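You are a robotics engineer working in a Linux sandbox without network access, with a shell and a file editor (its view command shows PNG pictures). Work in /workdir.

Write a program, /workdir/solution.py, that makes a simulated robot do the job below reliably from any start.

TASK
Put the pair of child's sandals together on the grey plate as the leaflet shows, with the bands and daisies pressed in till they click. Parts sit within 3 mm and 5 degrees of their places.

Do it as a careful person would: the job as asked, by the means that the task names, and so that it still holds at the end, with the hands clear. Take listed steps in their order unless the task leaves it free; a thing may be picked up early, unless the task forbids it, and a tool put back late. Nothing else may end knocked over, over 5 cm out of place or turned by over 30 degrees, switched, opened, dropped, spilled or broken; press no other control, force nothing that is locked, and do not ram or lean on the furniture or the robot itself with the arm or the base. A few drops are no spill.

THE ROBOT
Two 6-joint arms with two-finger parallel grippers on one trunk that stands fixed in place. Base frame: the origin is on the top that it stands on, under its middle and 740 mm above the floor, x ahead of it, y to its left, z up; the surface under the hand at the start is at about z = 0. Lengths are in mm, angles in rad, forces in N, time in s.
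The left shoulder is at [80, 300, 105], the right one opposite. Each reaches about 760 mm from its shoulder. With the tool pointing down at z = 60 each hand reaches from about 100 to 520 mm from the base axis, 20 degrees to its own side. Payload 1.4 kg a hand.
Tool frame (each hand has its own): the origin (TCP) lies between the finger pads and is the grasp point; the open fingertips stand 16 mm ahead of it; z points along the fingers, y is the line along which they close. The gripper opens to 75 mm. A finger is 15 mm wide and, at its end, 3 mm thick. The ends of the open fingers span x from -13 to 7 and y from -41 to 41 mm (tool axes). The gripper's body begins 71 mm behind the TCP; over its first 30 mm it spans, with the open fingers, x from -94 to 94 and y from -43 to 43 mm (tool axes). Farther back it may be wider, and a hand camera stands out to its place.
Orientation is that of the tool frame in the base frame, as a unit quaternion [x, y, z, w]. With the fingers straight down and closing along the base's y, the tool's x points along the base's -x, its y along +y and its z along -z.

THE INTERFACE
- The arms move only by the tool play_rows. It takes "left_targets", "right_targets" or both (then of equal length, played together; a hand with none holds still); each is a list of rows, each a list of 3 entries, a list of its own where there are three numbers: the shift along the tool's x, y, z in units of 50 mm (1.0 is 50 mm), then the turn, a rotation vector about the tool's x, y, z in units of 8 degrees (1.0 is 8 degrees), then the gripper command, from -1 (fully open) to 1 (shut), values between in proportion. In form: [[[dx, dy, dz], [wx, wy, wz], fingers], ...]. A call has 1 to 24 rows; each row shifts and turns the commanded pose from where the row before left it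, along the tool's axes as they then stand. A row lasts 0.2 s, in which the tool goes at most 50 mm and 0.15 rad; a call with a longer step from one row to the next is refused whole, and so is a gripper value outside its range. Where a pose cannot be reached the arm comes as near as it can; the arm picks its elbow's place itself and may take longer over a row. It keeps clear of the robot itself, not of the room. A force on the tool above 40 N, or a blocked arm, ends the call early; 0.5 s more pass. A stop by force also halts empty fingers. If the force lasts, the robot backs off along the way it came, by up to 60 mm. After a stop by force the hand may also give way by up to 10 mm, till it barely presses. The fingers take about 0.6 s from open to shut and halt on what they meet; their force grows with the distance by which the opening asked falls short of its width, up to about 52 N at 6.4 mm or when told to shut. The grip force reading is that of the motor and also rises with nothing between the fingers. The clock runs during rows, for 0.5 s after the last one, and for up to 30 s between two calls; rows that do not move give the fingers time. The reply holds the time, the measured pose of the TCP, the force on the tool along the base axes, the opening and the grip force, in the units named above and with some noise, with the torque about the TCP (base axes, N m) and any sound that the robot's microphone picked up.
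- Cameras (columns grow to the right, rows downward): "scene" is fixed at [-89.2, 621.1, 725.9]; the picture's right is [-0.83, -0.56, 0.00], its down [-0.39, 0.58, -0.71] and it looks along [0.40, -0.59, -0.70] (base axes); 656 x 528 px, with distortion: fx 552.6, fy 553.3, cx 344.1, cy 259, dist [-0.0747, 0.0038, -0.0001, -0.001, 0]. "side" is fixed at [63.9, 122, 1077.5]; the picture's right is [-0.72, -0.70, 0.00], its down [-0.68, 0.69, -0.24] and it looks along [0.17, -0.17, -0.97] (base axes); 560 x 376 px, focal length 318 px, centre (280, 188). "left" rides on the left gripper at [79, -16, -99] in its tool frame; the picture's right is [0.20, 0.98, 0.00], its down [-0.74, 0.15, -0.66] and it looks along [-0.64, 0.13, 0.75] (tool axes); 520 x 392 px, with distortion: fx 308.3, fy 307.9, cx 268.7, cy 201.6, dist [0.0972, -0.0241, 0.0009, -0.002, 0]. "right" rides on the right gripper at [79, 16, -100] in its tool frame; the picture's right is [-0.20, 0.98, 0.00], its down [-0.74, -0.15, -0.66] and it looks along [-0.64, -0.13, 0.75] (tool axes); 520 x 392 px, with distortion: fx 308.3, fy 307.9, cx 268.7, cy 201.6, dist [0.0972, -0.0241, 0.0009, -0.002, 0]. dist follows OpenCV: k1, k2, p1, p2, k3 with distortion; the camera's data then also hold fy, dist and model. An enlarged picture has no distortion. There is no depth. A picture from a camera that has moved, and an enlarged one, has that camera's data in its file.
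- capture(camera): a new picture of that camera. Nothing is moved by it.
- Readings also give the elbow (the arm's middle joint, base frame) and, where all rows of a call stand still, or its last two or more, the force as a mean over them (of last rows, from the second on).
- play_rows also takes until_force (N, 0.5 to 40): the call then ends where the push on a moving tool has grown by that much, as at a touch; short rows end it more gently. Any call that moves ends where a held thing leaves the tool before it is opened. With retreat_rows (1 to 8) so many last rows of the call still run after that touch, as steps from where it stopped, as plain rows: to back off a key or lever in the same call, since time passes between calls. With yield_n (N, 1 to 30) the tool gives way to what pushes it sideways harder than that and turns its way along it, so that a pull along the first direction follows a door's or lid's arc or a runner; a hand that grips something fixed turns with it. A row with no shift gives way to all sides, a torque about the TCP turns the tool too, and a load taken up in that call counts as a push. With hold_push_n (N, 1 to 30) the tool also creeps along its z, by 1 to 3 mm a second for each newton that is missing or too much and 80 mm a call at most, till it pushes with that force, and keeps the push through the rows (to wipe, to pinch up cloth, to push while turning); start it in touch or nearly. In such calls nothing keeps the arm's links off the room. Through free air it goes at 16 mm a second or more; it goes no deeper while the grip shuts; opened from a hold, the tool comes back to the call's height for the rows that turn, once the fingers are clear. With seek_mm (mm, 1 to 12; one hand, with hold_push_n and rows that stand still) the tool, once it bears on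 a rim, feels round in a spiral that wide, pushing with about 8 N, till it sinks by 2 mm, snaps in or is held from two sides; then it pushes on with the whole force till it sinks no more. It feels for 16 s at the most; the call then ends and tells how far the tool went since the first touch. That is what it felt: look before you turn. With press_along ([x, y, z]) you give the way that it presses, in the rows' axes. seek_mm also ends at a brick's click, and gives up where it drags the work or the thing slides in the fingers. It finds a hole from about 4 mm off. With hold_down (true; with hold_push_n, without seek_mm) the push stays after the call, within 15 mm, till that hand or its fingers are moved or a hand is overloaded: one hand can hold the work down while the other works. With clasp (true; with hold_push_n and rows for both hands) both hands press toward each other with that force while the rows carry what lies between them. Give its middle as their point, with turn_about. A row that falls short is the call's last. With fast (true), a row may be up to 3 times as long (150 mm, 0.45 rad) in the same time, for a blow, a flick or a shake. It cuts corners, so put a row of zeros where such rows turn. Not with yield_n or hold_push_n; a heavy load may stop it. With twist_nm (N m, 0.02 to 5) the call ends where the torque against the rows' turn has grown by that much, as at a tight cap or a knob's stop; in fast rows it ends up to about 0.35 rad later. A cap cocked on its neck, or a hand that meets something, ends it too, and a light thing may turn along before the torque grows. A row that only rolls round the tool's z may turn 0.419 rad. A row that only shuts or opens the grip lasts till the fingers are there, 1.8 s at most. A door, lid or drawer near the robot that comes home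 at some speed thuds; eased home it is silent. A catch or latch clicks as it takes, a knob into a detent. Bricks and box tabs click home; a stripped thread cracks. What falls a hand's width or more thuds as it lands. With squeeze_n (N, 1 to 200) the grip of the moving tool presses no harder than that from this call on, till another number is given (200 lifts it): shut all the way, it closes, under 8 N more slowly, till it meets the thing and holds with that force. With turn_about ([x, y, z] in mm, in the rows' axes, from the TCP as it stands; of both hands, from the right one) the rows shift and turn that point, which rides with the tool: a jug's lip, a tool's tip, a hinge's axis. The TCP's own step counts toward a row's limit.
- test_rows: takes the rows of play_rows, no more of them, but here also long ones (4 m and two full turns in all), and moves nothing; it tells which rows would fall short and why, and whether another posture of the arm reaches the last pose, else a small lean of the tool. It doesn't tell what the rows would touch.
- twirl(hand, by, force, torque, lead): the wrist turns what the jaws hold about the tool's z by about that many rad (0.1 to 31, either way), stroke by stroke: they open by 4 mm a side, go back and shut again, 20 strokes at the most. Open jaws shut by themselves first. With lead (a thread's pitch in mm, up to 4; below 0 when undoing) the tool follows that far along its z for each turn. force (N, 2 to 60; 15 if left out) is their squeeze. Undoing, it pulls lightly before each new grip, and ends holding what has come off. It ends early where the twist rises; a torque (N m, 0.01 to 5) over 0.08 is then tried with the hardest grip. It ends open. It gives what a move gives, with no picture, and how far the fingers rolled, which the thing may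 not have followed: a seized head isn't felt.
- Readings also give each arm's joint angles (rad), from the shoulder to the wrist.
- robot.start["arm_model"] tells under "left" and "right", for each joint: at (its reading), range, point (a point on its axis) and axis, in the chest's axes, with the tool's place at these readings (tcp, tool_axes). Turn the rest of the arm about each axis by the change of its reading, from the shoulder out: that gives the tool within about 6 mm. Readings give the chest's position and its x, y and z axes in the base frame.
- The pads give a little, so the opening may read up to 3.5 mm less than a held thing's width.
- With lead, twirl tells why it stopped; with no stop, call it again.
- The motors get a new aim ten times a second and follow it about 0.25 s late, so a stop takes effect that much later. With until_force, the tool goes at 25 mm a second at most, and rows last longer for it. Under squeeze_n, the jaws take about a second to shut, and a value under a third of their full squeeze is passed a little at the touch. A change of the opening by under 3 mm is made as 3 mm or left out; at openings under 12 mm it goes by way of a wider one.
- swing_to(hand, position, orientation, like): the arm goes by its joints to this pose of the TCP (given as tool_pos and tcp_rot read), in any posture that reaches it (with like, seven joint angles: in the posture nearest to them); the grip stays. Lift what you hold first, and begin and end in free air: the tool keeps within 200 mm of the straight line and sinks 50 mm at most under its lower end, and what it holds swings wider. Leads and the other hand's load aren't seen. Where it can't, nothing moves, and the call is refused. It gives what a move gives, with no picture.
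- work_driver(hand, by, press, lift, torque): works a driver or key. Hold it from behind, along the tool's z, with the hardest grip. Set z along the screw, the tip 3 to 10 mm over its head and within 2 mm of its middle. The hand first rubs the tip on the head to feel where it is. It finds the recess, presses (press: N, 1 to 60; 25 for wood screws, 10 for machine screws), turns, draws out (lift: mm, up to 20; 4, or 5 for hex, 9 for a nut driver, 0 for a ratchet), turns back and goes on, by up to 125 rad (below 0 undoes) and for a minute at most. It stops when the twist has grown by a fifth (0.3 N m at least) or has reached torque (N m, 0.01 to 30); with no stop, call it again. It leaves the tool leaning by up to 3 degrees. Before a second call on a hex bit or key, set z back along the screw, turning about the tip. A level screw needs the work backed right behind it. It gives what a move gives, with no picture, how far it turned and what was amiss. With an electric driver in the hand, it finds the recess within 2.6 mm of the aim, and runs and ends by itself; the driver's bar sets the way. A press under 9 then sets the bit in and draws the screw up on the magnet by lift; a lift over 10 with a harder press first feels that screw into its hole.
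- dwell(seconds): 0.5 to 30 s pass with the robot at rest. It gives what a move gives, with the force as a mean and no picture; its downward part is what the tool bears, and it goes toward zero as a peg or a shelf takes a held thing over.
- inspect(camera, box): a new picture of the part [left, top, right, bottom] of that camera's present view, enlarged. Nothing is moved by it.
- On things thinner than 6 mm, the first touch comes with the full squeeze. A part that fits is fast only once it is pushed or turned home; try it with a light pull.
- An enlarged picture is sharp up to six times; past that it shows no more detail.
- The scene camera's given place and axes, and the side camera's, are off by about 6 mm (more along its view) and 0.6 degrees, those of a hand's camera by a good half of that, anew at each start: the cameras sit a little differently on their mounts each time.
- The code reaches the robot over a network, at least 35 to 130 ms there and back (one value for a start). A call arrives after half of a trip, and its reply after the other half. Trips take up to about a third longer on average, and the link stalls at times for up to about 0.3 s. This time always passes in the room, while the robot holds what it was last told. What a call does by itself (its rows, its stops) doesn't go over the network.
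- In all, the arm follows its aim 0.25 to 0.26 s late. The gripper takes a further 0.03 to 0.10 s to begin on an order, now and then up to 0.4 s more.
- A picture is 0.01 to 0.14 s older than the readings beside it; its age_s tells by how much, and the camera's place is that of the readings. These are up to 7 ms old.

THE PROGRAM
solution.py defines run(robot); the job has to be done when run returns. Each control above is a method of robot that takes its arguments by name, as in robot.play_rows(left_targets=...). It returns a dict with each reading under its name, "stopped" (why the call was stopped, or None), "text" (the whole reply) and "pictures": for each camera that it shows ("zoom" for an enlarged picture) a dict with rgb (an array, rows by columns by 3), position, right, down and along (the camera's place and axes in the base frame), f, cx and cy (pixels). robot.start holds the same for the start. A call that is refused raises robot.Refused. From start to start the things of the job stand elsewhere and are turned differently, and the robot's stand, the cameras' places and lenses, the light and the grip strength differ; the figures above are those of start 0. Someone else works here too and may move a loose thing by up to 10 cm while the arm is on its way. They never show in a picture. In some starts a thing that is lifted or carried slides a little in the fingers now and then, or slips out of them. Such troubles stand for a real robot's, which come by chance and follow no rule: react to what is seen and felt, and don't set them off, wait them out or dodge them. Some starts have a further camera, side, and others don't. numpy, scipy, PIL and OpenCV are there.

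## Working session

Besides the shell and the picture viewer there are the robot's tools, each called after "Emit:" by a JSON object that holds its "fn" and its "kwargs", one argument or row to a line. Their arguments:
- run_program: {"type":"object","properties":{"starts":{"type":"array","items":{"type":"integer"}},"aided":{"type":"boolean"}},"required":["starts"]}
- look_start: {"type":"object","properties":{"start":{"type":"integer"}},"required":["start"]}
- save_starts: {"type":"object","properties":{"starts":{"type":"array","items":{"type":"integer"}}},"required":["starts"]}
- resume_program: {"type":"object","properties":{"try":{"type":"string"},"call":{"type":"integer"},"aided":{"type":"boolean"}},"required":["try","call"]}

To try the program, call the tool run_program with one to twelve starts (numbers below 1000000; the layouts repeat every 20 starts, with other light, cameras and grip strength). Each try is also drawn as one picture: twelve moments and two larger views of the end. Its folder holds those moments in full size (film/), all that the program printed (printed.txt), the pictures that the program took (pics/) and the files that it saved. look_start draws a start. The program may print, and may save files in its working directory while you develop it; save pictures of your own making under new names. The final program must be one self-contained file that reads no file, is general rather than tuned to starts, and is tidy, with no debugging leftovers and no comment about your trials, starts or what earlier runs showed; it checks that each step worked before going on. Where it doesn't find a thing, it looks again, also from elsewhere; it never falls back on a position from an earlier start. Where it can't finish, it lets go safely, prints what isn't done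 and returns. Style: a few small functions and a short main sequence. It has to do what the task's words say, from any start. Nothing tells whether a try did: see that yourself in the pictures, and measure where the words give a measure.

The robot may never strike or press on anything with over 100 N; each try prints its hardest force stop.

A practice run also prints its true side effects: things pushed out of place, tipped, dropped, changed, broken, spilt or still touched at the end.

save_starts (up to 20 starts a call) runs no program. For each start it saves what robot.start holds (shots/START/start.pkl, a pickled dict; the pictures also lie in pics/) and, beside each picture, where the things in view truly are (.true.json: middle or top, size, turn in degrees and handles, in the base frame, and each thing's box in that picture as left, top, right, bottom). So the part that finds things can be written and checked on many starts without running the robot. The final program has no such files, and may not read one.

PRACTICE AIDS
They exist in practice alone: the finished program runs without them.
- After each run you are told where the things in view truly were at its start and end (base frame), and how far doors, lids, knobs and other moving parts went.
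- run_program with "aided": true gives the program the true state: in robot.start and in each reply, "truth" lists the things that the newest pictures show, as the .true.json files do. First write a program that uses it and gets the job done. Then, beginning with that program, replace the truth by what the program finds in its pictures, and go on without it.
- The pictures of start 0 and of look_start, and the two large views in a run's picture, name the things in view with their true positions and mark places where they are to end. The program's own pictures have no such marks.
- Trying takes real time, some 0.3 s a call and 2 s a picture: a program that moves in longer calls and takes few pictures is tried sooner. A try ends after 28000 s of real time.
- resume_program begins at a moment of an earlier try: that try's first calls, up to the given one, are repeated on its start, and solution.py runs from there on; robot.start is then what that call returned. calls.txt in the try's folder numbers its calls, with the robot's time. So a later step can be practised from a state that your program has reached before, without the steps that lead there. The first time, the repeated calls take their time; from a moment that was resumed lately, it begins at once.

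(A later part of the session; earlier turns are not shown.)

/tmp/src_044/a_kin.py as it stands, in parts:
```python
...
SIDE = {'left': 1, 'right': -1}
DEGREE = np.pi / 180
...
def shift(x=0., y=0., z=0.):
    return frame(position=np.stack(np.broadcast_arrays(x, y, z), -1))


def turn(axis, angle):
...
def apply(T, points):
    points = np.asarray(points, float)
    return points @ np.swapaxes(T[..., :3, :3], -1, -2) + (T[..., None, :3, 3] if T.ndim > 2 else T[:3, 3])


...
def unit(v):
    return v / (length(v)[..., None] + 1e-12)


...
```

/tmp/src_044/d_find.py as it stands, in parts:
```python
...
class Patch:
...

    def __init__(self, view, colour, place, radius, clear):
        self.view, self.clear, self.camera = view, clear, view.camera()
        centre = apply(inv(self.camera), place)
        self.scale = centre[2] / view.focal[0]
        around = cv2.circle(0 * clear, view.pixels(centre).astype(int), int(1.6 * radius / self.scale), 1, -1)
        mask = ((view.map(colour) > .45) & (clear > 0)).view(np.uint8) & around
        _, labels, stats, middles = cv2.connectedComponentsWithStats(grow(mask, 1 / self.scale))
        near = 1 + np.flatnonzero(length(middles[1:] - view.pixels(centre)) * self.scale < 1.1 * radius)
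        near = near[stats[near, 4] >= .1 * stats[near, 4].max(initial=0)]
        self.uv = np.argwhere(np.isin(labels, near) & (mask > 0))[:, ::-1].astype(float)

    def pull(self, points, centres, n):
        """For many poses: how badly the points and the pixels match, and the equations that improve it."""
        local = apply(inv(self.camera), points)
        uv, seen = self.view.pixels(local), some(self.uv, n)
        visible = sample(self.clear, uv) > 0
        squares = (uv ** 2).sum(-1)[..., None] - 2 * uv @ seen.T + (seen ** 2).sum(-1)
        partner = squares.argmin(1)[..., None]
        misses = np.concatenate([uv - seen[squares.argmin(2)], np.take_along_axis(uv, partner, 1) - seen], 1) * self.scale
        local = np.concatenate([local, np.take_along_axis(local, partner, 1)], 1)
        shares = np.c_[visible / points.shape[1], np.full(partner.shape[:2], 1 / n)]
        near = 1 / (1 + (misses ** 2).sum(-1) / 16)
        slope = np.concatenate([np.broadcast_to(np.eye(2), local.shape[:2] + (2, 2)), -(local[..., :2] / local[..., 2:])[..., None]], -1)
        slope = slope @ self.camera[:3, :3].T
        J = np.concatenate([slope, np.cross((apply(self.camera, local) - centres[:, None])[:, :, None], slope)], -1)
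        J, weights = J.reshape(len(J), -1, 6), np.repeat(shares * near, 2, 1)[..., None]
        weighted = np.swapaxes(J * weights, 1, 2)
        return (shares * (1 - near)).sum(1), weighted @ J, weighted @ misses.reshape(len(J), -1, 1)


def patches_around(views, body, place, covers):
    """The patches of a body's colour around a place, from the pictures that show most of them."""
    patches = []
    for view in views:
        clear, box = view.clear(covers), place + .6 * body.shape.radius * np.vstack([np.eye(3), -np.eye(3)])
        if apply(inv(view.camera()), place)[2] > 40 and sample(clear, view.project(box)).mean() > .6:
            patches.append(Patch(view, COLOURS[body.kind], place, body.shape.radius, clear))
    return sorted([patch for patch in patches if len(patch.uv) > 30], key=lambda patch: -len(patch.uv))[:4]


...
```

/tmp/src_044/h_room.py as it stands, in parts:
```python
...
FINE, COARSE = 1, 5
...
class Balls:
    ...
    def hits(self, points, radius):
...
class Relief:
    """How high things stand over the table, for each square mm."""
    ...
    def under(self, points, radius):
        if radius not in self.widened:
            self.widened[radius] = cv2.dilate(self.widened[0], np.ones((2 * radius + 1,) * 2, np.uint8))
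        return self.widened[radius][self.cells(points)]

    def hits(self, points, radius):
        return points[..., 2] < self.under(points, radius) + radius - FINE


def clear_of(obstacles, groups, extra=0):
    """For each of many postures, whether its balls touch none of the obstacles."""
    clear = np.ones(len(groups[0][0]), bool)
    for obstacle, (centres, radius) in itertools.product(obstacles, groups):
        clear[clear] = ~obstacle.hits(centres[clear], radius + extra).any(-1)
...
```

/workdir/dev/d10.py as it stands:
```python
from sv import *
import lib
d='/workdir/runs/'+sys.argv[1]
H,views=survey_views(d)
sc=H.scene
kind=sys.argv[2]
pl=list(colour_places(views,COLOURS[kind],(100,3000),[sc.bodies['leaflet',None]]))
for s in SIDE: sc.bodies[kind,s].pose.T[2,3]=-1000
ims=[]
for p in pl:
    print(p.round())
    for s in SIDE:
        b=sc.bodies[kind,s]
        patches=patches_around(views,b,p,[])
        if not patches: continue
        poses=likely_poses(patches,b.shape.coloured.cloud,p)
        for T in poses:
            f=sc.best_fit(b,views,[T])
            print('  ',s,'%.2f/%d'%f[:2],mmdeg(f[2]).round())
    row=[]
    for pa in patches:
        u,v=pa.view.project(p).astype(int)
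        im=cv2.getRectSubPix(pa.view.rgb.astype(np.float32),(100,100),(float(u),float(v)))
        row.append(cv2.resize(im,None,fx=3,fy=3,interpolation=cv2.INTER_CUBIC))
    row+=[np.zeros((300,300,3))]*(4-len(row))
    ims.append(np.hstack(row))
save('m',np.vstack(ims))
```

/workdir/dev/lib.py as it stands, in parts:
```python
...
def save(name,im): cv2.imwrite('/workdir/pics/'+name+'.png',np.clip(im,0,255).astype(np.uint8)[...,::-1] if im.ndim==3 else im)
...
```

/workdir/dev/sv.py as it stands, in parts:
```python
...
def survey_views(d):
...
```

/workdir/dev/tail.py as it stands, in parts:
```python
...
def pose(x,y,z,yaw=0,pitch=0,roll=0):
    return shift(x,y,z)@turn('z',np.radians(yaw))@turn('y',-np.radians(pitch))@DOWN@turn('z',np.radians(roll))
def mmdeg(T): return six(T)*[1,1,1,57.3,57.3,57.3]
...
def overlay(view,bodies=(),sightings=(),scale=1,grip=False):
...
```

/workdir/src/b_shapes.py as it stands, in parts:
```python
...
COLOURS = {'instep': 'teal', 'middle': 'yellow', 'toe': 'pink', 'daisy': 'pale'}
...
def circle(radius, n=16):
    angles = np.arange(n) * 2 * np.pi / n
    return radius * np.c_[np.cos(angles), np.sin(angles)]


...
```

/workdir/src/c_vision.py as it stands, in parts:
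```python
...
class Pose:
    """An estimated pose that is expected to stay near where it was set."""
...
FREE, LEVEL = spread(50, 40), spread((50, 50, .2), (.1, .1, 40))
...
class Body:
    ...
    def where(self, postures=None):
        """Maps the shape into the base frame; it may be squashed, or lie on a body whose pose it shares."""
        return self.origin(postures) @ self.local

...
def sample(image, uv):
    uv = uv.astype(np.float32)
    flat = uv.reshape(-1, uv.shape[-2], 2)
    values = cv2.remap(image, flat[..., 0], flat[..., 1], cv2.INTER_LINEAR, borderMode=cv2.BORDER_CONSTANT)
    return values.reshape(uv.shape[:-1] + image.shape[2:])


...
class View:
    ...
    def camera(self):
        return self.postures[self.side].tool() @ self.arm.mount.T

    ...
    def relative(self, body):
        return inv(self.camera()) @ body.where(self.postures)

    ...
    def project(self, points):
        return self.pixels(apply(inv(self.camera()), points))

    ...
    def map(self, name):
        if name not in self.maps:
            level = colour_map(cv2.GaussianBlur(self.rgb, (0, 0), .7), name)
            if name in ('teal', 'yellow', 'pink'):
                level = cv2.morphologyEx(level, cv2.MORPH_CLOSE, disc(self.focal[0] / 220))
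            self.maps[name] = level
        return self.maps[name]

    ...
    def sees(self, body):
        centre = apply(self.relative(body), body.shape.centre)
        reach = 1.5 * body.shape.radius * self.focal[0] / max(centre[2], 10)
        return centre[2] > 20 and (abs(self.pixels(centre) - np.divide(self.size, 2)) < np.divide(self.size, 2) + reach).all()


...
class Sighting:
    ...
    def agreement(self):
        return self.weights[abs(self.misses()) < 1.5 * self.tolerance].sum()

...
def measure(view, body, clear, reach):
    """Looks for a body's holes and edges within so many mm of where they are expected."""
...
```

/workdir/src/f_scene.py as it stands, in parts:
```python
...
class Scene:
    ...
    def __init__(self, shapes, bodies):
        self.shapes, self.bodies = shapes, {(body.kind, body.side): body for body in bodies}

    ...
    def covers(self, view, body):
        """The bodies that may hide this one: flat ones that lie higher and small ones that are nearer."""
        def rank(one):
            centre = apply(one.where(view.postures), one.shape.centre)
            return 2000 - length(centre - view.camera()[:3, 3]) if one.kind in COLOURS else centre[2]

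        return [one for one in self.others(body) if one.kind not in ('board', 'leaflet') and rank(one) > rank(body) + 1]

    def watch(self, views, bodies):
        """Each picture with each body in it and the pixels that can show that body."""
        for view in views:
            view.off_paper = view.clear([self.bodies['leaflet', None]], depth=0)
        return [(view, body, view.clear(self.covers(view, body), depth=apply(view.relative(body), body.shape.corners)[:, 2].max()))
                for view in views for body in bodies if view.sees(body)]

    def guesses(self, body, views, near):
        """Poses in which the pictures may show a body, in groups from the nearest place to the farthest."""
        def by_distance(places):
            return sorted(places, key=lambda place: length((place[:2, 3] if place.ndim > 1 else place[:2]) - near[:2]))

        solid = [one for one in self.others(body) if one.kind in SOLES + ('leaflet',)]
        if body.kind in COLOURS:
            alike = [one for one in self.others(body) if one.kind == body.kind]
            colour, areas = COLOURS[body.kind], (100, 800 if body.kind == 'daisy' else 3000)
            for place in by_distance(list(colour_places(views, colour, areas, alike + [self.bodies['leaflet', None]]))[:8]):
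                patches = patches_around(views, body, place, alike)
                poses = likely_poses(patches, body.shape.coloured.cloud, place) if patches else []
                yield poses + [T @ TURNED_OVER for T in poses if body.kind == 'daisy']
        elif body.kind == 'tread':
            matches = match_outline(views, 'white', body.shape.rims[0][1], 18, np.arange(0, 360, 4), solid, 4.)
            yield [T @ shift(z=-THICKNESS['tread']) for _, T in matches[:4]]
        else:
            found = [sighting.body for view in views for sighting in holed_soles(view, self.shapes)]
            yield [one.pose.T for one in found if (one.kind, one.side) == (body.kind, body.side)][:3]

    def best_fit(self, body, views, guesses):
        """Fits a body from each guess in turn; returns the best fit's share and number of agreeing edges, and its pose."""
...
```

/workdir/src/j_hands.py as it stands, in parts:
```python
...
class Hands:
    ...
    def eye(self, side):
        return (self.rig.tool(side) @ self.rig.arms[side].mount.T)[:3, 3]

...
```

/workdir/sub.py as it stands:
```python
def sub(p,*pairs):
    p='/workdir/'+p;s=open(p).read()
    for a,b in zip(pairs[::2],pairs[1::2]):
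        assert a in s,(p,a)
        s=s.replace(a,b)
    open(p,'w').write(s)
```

```bash
cd /workdir; cat src/i_plan.py; cat dev/tail.py | head -80
```

```text
# ---------------------------------------------------------------- choosing how to hold a part

STAND_OFF = 35
SYMMETRY = {'daisy': 6, **dict.fromkeys(BANDS, 2), **dict.fromkeys(SOLES, 1)}
ENTRY = {'tread': 8, 'cork': 19, 'footbed': 5, 'daisy': DAISY_PEG, **dict.fromkeys(BANDS, PEG_LENGTH)}
PARTED = {'instep': 10, 'middle': 10, 'toe': 6, 'daisy': 0}
UP = np.array([0, 0, 1.])
SKEWS = [(shift(z=12) @ nudge((0, 0, 0, x, 0, z)) @ shift(z=-12), cost)
         for turns, cost in (([(0, 0)], 0), (circle(.22, 8), 1.6), (circle(.45, 12), 5)) for x, z in turns]


def grips(kind, side):
    """Where fingers may close on a part: place, closing axis, approach, depth in the hand, width, opening, cost, fit for pressing."""
    if kind in SOLES:
        closing, lowest = (-.1 * SIDE[side], 1, 0), {'tread': .7, 'cork': 3, 'footbed': -1}[kind]
        for x, rise in itertools.product((-34, -46), (0, 1.5, 3)):
            yield (x, SIDE[side] * (6.6 + .1 * x), lowest + rise), closing, -UP, TIP, 55.7, 71, .4 * rise - .005 * x, True
    elif kind == 'daisy':
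        for k, (depth, opening, cost) in itertools.product(range(6), ((11, 38, 0), (13, 38, .3), (13.5, 32, 2))):
            yield UP * DAISY_THICKNESS / 2, turn('z', k * np.pi / 6)[:3, 0], -UP, depth, DAISY_WIDTH, opening, cost + .2 * (k % 2), True
    else:
        line, normals = arch(kind, side, 13)
        across = np.cross((line[-1] - line[0]), UP)
        for place, normal in zip(line[1:-1], normals[1:-1]):
            for depth, opening, cost in ((7, 31, .4), (11, 31, .65), (12.5, 24, 2)):
                yield place, across, -normal, depth, BAND_WIDTH, opening, cost + .03 * abs(place[1]), abs(place[1]) < 12
            for depth, opening, cost in ((11, 21, .55), (14, 21, .7), (17, 15, 3)):
                yield place, normal, (1, 0, 0), depth, BAND_WALL, opening, cost, False


def in_the_way(points, width, opening):
    """Whether points, given in the tool's frame, lie where the fingers come in or close."""
    x, y, z = np.moveaxis(points, -1, 0)
    front, back, thick = [np.interp(z, FINGER[::-1, 0], FINGER[::-1, k]) for k in (1, 2, 4)]
    beside = (abs(y) > max(width / 2 + 1.8, 6.5)) & (abs(y) < opening / 2 + thick + 2.5)
    return ((beside & (z < TIP + 1.5) & (x < front + 1.5) & (x > back - 1.5)) | (z < -55)).any(-1)


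class Grasps:
    """All ways to hold a part: the tool's poses in the part's frame, with the openings to come and to leave with."""

    def __init__(self, body):
        leans = np.arange(-24, 25, 8) if body.kind in SOLES else np.arange(-180, 180, 15)
        turns = (turn('y', leans * DEGREE)[:, None] @ turn('z', np.array([0, np.pi]))).reshape(-1, 4, 4)
        found = []
        for place, closing, approach, depth, width, opening, cost, presses in grips(body.kind, body.side):
            y = unit(np.array(closing, float))
            x = unit(np.cross(y, approach))
            poses = frame(np.c_[x, y, np.cross(x, y)], place) @ turns @ shift(z=-depth)
            for T, points in zip(poses, apply(inv(poses), some(body.shape.cloud, 500))):
                if body.kind not in BANDS or not in_the_way(points, width, opening):
                    stand_off = max(STAND_OFF, TIP + 12 - points[abs(points[:, 0] + 5) < 22, 2].min())
                    found.append((T, shift(z=-stand_off), width, opening, cost, presses, place))
        self.poses, self.back, self.widths, self.openings, self.costs, self.presses, self.places = map(np.array, zip(*found))
        self.before, self.releases = self.poses @ self.back, np.maximum(self.openings - 5, self.widths + 6)


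def difficulty(arm, relief, poses, openings, rise, steepest, reserve=.06, before=None):
    """What speaks against tool poses, from which the tool also has to draw back and to rise; infinite if much."""
    ways = [arm.angles(T) for T in (poses, poses @ shift(z=-STAND_OFF) if before is None else before, shift(z=rise) @ poses)]
    spare, tilt = np.min([arm.slack(angles) for angles in ways], 0), np.arccos(np.clip(-poses[:, 2, 2], -1, 1))
    costs = np.full(len(poses), np.inf)
    for opening in np.unique(openings):
        i = np.flatnonzero((spare > reserve) & (tilt < steepest * DEGREE) & (openings == opening) & ~folded(arm.side, ways[0]))
        for angles in ways[:2]:
            i = i[clear_of([relief], arm_balls(arm, angles[i], opening))]
        tips = gripper_balls(arm.side, poses[i], opening)[0][0]
        narrow = sum((tips[..., 2] < relief.under(tips, radius)).any(-1) for radius in (3, 5))
        stretched = ramp(np.min([angles[i, 2] for angles in ways], 0), .9, .45) ** 2
        costs[i] = (tilt[i] / (.7 * steepest * DEGREE)) ** 2 + .04 / spare[i] + .5 * narrow + 2.5 * stretched
    return costs


class Planner:
    """Finds the grasps by which one part gets from where it is into its place; after each setback, somewhat other ones."""

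    def __init__(self, rig, body, goal, relief, setbacks):
        self.arms, self.body, self.relief, self.grasps, self.setbacks = rig.arms, body, relief, Grasps(body), setbacks
        self.goals = goal @ turn('z', np.arange(SYMMETRY[body.kind]) * 2 * np.pi / SYMMETRY[body.kind])
        usable = np.flatnonzero(self.grasps.presses)
        self.fitting = {side: np.full(len(self.grasps.poses), np.inf) for side in SIDE}
        for side in SIDE:
            self.fitting[side][usable] = self.fit_costs(side, self.grasps.poses[usable], usable).min(0)

    def fit_costs(self, side, poses, i, raised=2, steepest=46, reserve=.08):
        """For each of the part's equal places, what speaks against setting it in with these grasps."""
        limits = self.grasps.releases[i], ENTRY[self.body.kind] + 25, steepest, reserve
        return np.array([difficulty(self.arms[side], self.relief, shift(z=raised) @ goal @ poses, *limits)
                         for goal in self.goals]) + self.grasps.costs[i]

    def pick_costs(self, side, T, skew=np.eye(4)):
        grasps, poses = self.grasps, T @ self.grasps.poses @ skew
        return difficulty(self.arms[side], self.relief, poses, grasps.openings, 30, 85, before=poses @ grasps.back) + grasps.costs

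    def nearest_goal(self, side, held, i):
        """Which of the equal places suits a part that is held so, or None."""
        costs = self.fit_costs(side, held[None], [i], 4, 58, .03)[:, 0]
        return int(costs.argmin()) if self.grasps.presses[i] and np.isfinite(costs.min()) else None

    def meeting(self, giver, held, i, j):
        """A pose of the part in free air at which the other hand can take it with grasp j, or None."""
        random, n = np.random.default_rng(self.setbacks), 2500
        poses = frame(Rotation.random(n, random).as_matrix(), random.uniform((220, -100, 120), (400, 100, 230), (n, 3)))
        giving, taking = self.arms[giver], self.arms[other(giver)]
        ways = [(arm, arm.angles(poses @ G), self.grasps.openings[k]) for arm, G, k in (
            (giving, held, i), (giving, held @ shift(z=-STAND_OFF), i), (taking, self.grasps.poses[j], j), (taking, self.grasps.before[j], j))]
        spare = np.min([arm.slack(angles) for arm, angles, _ in ways], 0)
        against_white = (poses @ self.grasps.poses[j] @ taking.mount.T)[:, 2, 2] * (self.body.kind == 'daisy')
        for k in np.argsort(poses[:, 2, 3] / 600 - np.minimum(spare, .35) + .1 * against_white)[:12]:
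            balls = [arm_balls(arm, angles[k:k + 1], opening) for arm, angles, opening in ways]
            if (spare[k] > .1 and not any(folded(arm.side, angles[k]) for arm, angles, _ in ways)
                    and all(clear_of([self.relief], groups, 12)[0] for groups in balls)
                    and clear_of([Balls((centres[0], radius) for centres, radius in balls[0])], balls[2])[0]):
                return poses[k]
        return None

    def takeovers(self, giver, held, i, costs, tries):
        """The grasps of the other hand, the cheapest first, that leave room for the giving one, each with a meeting."""
        grasps, taker = self.grasps, other(giver)
        giving = Balls(gripper_balls(giver, held, grasps.openings[i]) + gripper_balls(giver, held, grasps.widths[i]))
        facing = grasps.poses[:, :3, 2] @ held[:3, 2]
        apart = (facing < .5) & ((length(grasps.places - grasps.places[i]) > 16) | (self.body.kind == 'daisy'))
        order = np.flatnonzero(apart & np.isfinite(costs))
        order = order[np.argsort(costs[order] + np.random.default_rng(self.setbacks).random(len(order)) * bool(self.setbacks))]
        for room, j in itertools.product((1, -1), order[:tries]):
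            way = (grasps.poses[[j]], grasps.widths[j]), (between(grasps.before[j], grasps.poses[j], 4), grasps.openings[j])
            if all(clear_of([giving], gripper_balls(taker, *stage), room).all() for stage in way):
                meeting = self.meeting(giver, held, i, j)
                if meeting is not None:
                    yield j, meeting

    def handover(self, giver, held, i, twice=True):
        """The other hand's grasp and the meeting, on the way to a grasp that sets the part in; or None."""
        taker = other(giver)
        for step in self.takeovers(giver, held, i, self.fitting[taker], 40):
            return step
        away = np.random.default_rng(0).random(len(self.grasps.costs)) + self.grasps.presses * (self.body.kind in BANDS)
        for j, meeting in itertools.islice(self.takeovers(giver, held, i, away, 200 * twice), 12):
            if self.handover(taker, self.grasps.poses[j], j, False):
                return j, meeting
        return None

    def pick(self, shunned=()):
        """The hand and the grasp to pick the part up with, and how much askew to come if there is no room to come straight."""
        sole, T = self.body.kind in SOLES, self.body.pose.T
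        costs = {side: np.array([self.pick_costs(side, T, skew) + cost for skew, cost in SKEWS[:1 if sole else None]]) for side in SIDE}
        for side, i in shunned:
            costs[side] += 2 * (length(self.grasps.poses[:, :3, 3] - self.grasps.poses[i, :3, 3]) < 6)
        picks = sorted((cost + min(self.fitting[side][i], 4 + 4 * sole), side, i)
                       for side in SIDE for i, cost in enumerate(costs[side].min(0)) if np.isfinite(cost))
        if not picks:
            raise Trouble('no grasp reaches it')
        side, i = next(((side, i) for twice, (_, side, i) in itertools.product((False, True), picks[:80])
                        if sole or np.isfinite(self.fitting[side][i]) or self.handover(side, self.grasps.poses[i], i, twice)), picks[0][1:])
        return side, i, SKEWS[costs[side][:, i].argmin()][0]

    def pressing(self):
        """The hand to push the part down with, and its pose around the crown.

        A loose band leans over if the soft wrist swerves. So the wrist belongs right over the fingertips,
        and these side by side across the band."""
        grid = itertools.product(range(-24, 25, 2), (0, -3, 3, -7, 7, -12, 12, -18, 18), range(0, 360, 30))
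        sideways, forward, roll = np.array(list(grid)).T * DEGREE
        leans = frame(self.goals[0, :3, :3]) @ turn('y', forward) @ turn('x', np.pi + sideways) @ turn('z', roll)
        touches = leans @ shift(x=np.clip(50 * leans[:, 2, 0], -5, 5), z=-TIP)
        crown, options = apply(self.body.pose.T, self.body.shape.crown), []
        for side, arm in self.arms.items():
            poses = shift(*crown) @ touches
            wrists = (arm.base() @ links(side, np.nan_to_num(arm.angles(poses)))[3])[:, :2, 3]
            costs = difficulty(arm, self.relief, poses, np.full(len(poses), PARTED[self.body.kind]), 30, 35)
            costs += length(wrists - crown[:2]) / 15 + 8 * abs(forward) + 2 * abs(np.cos(roll))
            options.append((costs.min() + length(crown - arm.foot[:3, 3]) / 300, side, touches[costs.argmin()]))
        cost, side, touch = min(options)
        if np.isinf(cost):
            raise Trouble('no hand reaches it')
        return side, touch

    def resting_place(self, side, held, i):
        """A low pose on an even spot at which to put the part down, if possible so that it can then be set in."""
        random, n, sole = np.random.default_rng(self.setbacks), 6000, self.body.kind in SOLES
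        spins = turn('z', random.uniform(0, 2 * np.pi, (2, n)))
        lying = np.eye(4) if sole else turn('y', np.pi - random.uniform(0, 1, n)) @ spins[1] @ frame(held[:3, :3].T)
        poses = shift(*random.uniform((150, -330), (430, 330), (n, 2)).T) @ spins[0] @ lying
        points = apply(poses, some(self.body.shape.cloud, 150))
        ground, height = self.relief.under(points, 5 if sole else 20), points[..., 2].mean(1) - points[..., 2].min(1)
        poses[:, 2, 3] += (ground - points[..., 2]).max(1)
        uneven = ground.max(1) - ground.mean(1) + 2 * np.maximum(ground.max(1) - 17, 0) + .3 * height
        order = np.argsort(uneven + 99 * (self.arms[side].slack(self.arms[side].angles(poses @ held)) < .06))[:400]
        costs = difficulty(self.arms[side], self.relief, shift(z=2) @ poses[order] @ held, self.grasps.openings[[i] * 400], 40, 85)
        poses = poses[order[np.isfinite(costs)]]
        for T in poses[:150]:
            if any(np.isfinite(self.pick_costs(hand, shift(z=1) @ T) + self.fitting[hand]).any() for hand in SIDE):
                return T
        if not len(poses):
            raise Trouble('there is no room to put it down')
        return poses[0]


import pickle, time, os
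np.set_printoptions(precision=2, suppress=True, linewidth=170)
DOWN=np.diag([-1.,1,-1,1])
def pose(x,y,z,yaw=0,pitch=0,roll=0):
    return shift(x,y,z)@turn('z',np.radians(yaw))@turn('y',-np.radians(pitch))@DOWN@turn('z',np.radians(roll))
def mmdeg(T): return six(T)*[1,1,1,57.3,57.3,57.3]
def werr(A,B): return np.r_[A[:3,3]-B[:3,3],np.degrees(Rotation.from_matrix(A[:3,:3]@B[:3,:3].T).as_rotvec())]
def overlay(view,bodies=(),sightings=(),scale=1,grip=False):
    im=cv2.resize(np.clip(view.rgb,0,255).astype(np.uint8),None,fx=scale,fy=scale,interpolation=cv2.INTER_CUBIC)
    def dot(p,c,r=0): cv2.circle(im,tuple(int(round(v)) for v in (p+.5)*scale-.5),r,c,-1)
    masks=[(view.draw(b.shape,view.relative(b)),(255,0,0)) for b in bodies if view.sees(b)]+([(view.grippers(),(0,255,255))] if grip else [])
    for m,c in masks:
        for k in cv2.findContours(m,cv2.RETR_LIST,cv2.CHAIN_APPROX_NONE)[0]:
            for p in k[:,0]: dot(p,c)
    for s in sightings:
        if s.view is view:
            for p,m in zip(s.uv,s.misses()): dot(p,(0,0,255) if abs(m)<1 else (255,0,255),1)
    return im
def tile(ims,cols):
    ims=list(ims); ims+= [ims[0]*0]*(-len(ims)%cols); return np.vstack([np.hstack(ims[i:i+cols]) for i in range(0,len(ims),cols)])
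def dump(name,im): cv2.imwrite(name+'.jpg',np.clip(im,0,255).astype(np.uint8)[...,::-1])
import io,types,sys
class _P(pickle.Pickler):
    def persistent_id(self,o):
        if isinstance(o,type) and o.__module__==Rig.__module__: return 'class:'+o.__name__
        if o is not None and o is getattr(self,'robot',0): return 'robot:'
        if type(o) is Shape:
            for k,v in getattr(self,'shapes',{}).items():
                if v is o: return 'shape:'+repr(k)
    def reducer_override(self,o):
        if type(o).__module__==Rig.__module__ and not isinstance(o,(type,types.FunctionType)) and hasattr(o,'__dict__') and not isinstance(o,Exception):
            d=dict(o.__dict__)
            if isinstance(o,View): d['maps']={};d['rgb']=(o.rgb*.85+.5).clip(0,255).astype(np.uint8)
            return object.__new__,(type(o),),d
        return NotImplemented
class _U(pickle.Unpickler):
    def persistent_load(self,i): return globals()[i[6:]] if i.startswith('class:') else all_shapes()[eval(i[6:])] if i.startswith('shape:') else self.robot
all_shapes=functools.cache(make_shapes)
def store(name,obj,robot=object(),shapes={}):
    with open(name,'wb') as f: p=_P(f);p.robot=robot;p.shapes=shapes;p.dump(obj)
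def fetch(name,robot=None):
    with open(name,'rb') as f: u=_U(f);u.robot=robot;o=u.load()
    import gc
    for v in gc.get_objects():
        if type(v) is View: v.rgb=v.rgb.astype(np.float32)/np.float32(.85 if v.rgb.dtype==np.uint8 else 1)
    return o
DEBUG=False
```

```bash
cd /workdir; cp -r src /tmp/src_047; python - <<'E'
from sub import sub
sub('src/h_room.py','''        return points[..., 2] < self.under(points, radius) + radius - FINE
''','''        return points[..., 2] < self.under(points, radius) + radius - FINE

    def hides(self, points, eye):
        """Whether points lie behind something, and not in it, as seen from an eye."""
        lines = points[..., None, :] + unit(eye - points)[..., None, :] * np.arange(4, 36, 4)[:, None]
        return self.hits(lines, 0).any(-1) & (points[..., 2] > self.under(points, 0) - 4)
''')
sub('src/d_find.py','''    def __init__(self, view, colour, place, radius, clear):
        self.view, self.clear, self.camera = view, clear, view.camera()
''','''    def __init__(self, view, colour, place, radius, clear, boards):
        self.view, self.clear, self.boards, self.camera = view, clear, boards, view.camera()
''','''        visible = sample(self.clear, uv) > 0
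''','''        visible = (sample(self.clear, uv) > 0) & ~self.boards.hides(points, self.camera[:3, 3])
''','def patches_around(views, body, place, covers):','def patches_around(views, body, place, covers, boards):',
'body.shape.radius, clear))','body.shape.radius, clear, boards))')
sub('src/f_scene.py','''    def watch(self, views, bodies):
        """Each picture with each body in it and the pixels that can show that body."""
        for view in views:
            view.off_paper = view.clear([self.bodies['leaflet', None]], depth=0)
        return [(view, body, view.clear(self.covers(view, body), depth=apply(view.relative(body), body.shape.corners)[:, 2].max()))
                for view in views for body in bodies if view.sees(body)]
''','''    @functools.cached_property
    def boards(self):
        return Relief([self.bodies['board', side] for side in SIDE])

    def showing(self, view, body):
        """The pixels of a picture that can show a body."""
        depth = apply(view.relative(body), body.shape.corners)[:, 2].max()
        clear = view.clear(self.covers(view, body), depth=depth)
        if body.kind in COLOURS:
            points = apply(body.where(view.postures), body.shape.coloured.cloud)
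            for pixel in view.project(points[self.boards.hides(points, view.camera()[:3, 3])]):
                cv2.circle(clear, np.round(pixel).astype(int), int(2 * view.focal[0] / depth + 1), 0, -1)
        return clear

    def watch(self, views, bodies):
        """Each picture with each body in it and the pixels that can show that body."""
        for view in views:
            view.off_paper = view.clear([self.bodies['leaflet', None]], depth=0)
        return [(view, body, self.showing(view, body)) for view in views for body in bodies if view.sees(body)]
''','patches_around(views, body, place, alike)','patches_around(views, body, place, alike, self.boards)')
sub('dev/tail.py',"            if isinstance(o,View)","            d.pop('boards',None)\n            if isinstance(o,View)")
sub('dev/d10.py',"p,[])","p,[],sc.boards)")
E
cd dev; time python d10.py 047_start70 toe
```

```text
[526. 222.  33.]
   left 0.46/534 [535. 222.  18. -13. -15.  86.]
   left 0.47/542 [535. 222.  18. -13. -17.  85.]
   left 0.43/509 [535. 220.  18. -19. -14.  84.]
   left 0.43/511 [535. 223.  18.  25. -17. -90.]
   right 0.41/468 [535. 222.  18.  25. -29. -77.]
   right 0.44/502 [536. 223.  18. -23. -26.  99.]
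   right 0.46/512 [536. 223.  18. -14. -15. 100.]
   right 0.44/521 [536. 223.  18.  21. -19. -76.]
[ 500. -360.   29.]
   left 0.71/695 [ 498. -359.   21.    1.   -3.  -12.]
   left 0.71/676 [ 497. -359.   21.    0.    0.  167.]
   left 0.70/666 [ 497. -359.   21.   -3.   -1.  -13.]
   left 0.71/706 [ 497. -359.   21.   -0.   -1.  168.]
   right 0.79/778 [ 497. -359.   21.    1.   -0. -178.]
   right 0.77/752 [ 497. -359.   21.   -1.    0.    2.]
   right 0.79/758 [ 497. -359.   21.    0.   -1.    3.]
   right 0.77/737 [ 497. -359.   21.    1.   -2. -178.]
[488. 625.  32.]
   left 0.21/59 [483. 643.  44. 156.   3.  33.]
   left 0.22/65 [482. 641.  46. 156.   5.  32.]
   left 0.26/79 [484. 643.  44. 158.   1.  25.]
   left 0.19/55 [480. 643.  39. 155.  -3.  48.]
   right 0.25/77 [484. 643.  45. 158. -19.  29.]
   right 0.24/67 [482. 642.  45. 153. -13.  49.]
   right 0.19/53 [482. 643.  43. 154. -12.  45.]
   right 0.22/70 [483. 640.  47. 151. -21.  29.]
[ 480. -323.   47.]
   left 0.60/561 [ 498. -357.   21.   -6.   16.  167.]
   left 0.63/605 [ 498. -358.   21.   -7.   -2.  -13.]
   left 0.69/663 [ 497. -358.   21.   -3.   -2.  -13.]
   left 0.66/638 [ 498. -358.   21.   -4.   -3.  -13.]
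   right 0.66/638 [ 498. -358.   21.    3.  -12. -178.]
   right 0.70/669 [ 497. -358.   21.    3.   -8. -178.]
   right 0.67/654 [ 497. -358.   21.    3.  -11. -178.]
   right 0.75/716 [ 497. -359.   21.   -2.   -1.    2.]
real	0m24.952s
user	0m24.160s
sys	0m0.808s
```

```bash
cd /workdir; cat > dev/d11.py <<'E'
from sv import *
import lib
d='/workdir/runs/'+sys.argv[1]
H,views=survey_views(d)
sc=H.scene
for s in SIDE: sc.bodies['toe',s].pose.T[2,3]=-1000
b=sc.bodies['toe','left']
G=[shift(x,221,z)@turn('y',a*DEGREE)@turn('z',yaw*DEGREE) for x,z,a,yaw in ((543,16,8,90),(538,16,0,90),(535,18,-20,86))]
rows=[]
for T in G:
    f=sc.best_fit(b,views,[T]);print('%.2f/%d'%f[:2],mmdeg(f[2]).round())
    b.pose=Pose(f[2],FREE)
    W=sc.watch(views,[b]);S=[measure(v,bb,c,1.2) for v,bb,c in W]
    row=[]
    for (v,_,c),s in zip(W,S):
        if s.expected<10: continue
        im=overlay(v,[b],[s],3);im=(im*(0.6+0.4*cv2.resize(c,None,fx=3,fy=3,interpolation=0)[...,None])).astype(np.float32)
        u=v.project(apply(f[2],b.shape.centre))*3
        row.append(cv2.getRectSubPix(im,(240,240),tuple(map(float,u))));print('   ',v.side,s.agreement(),s.expected,v.camera()[:3,3].round())
    row=(row+[np.zeros((240,240,3))]*8)[:7]
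    rows.append(np.hstack(row))
save('m',np.vstack(rows))
E
cd dev; python d11.py 047_start70
```

```text
0.61/775 [542. 224.  16.   8.   4.  87.]
    left 26.0 43 [475. 439. 361.]
    left 61.0 71 [248. 193. 368.]
    left 109.0 158 [307.  96. 393.]
    left 176.0 182 [272. 162. 380.]
    left 17.0 85 [384. -65. 262.]
    left 72.0 134 [162. 124. 248.]
    left 21.0 186 [301. 181. 377.]
    left 49.0 70 [287. 399. 329.]
    left 121.0 136 [177. 287. 236.]
    right 31.0 45 [ 144. -115.  254.]
    right 93.0 152 [270. -63. 387.]
0.65/749 [540. 223.  17.   4.   3.  87.]
    left 11.0 43 [475. 439. 361.]
    left 55.0 70 [248. 193. 368.]
    left 121.0 156 [307.  96. 393.]
    left 150.0 167 [272. 162. 380.]
    left 19.0 70 [384. -65. 262.]
    left 41.0 134 [162. 124. 248.]
    left 55.0 180 [301. 181. 377.]
    left 72.0 74 [287. 399. 329.]
    left 117.0 136 [177. 287. 236.]
    right 47.0 52 [ 144. -115.  254.]
    right 102.0 156 [270. -63. 387.]
0.42/518 [535. 221.  18. -19. -17.  84.]
    left 9.0 59 [475. 439. 361.]
    left 52.0 96 [248. 193. 368.]
    left 81.0 153 [307.  96. 393.]
    left 109.0 157 [272. 162. 380.]
    left 0.0 54 [384. -65. 262.]
    left 19.0 130 [162. 124. 248.]
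    left 35.0 163 [301. 181. 377.]
    left 40.0 94 [287. 399. 329.]
    left 72.0 125 [177. 287. 236.]
    right 22.0 45 [ 144. -115.  254.]
    right 80.0 152 [270. -63. 387.]
```

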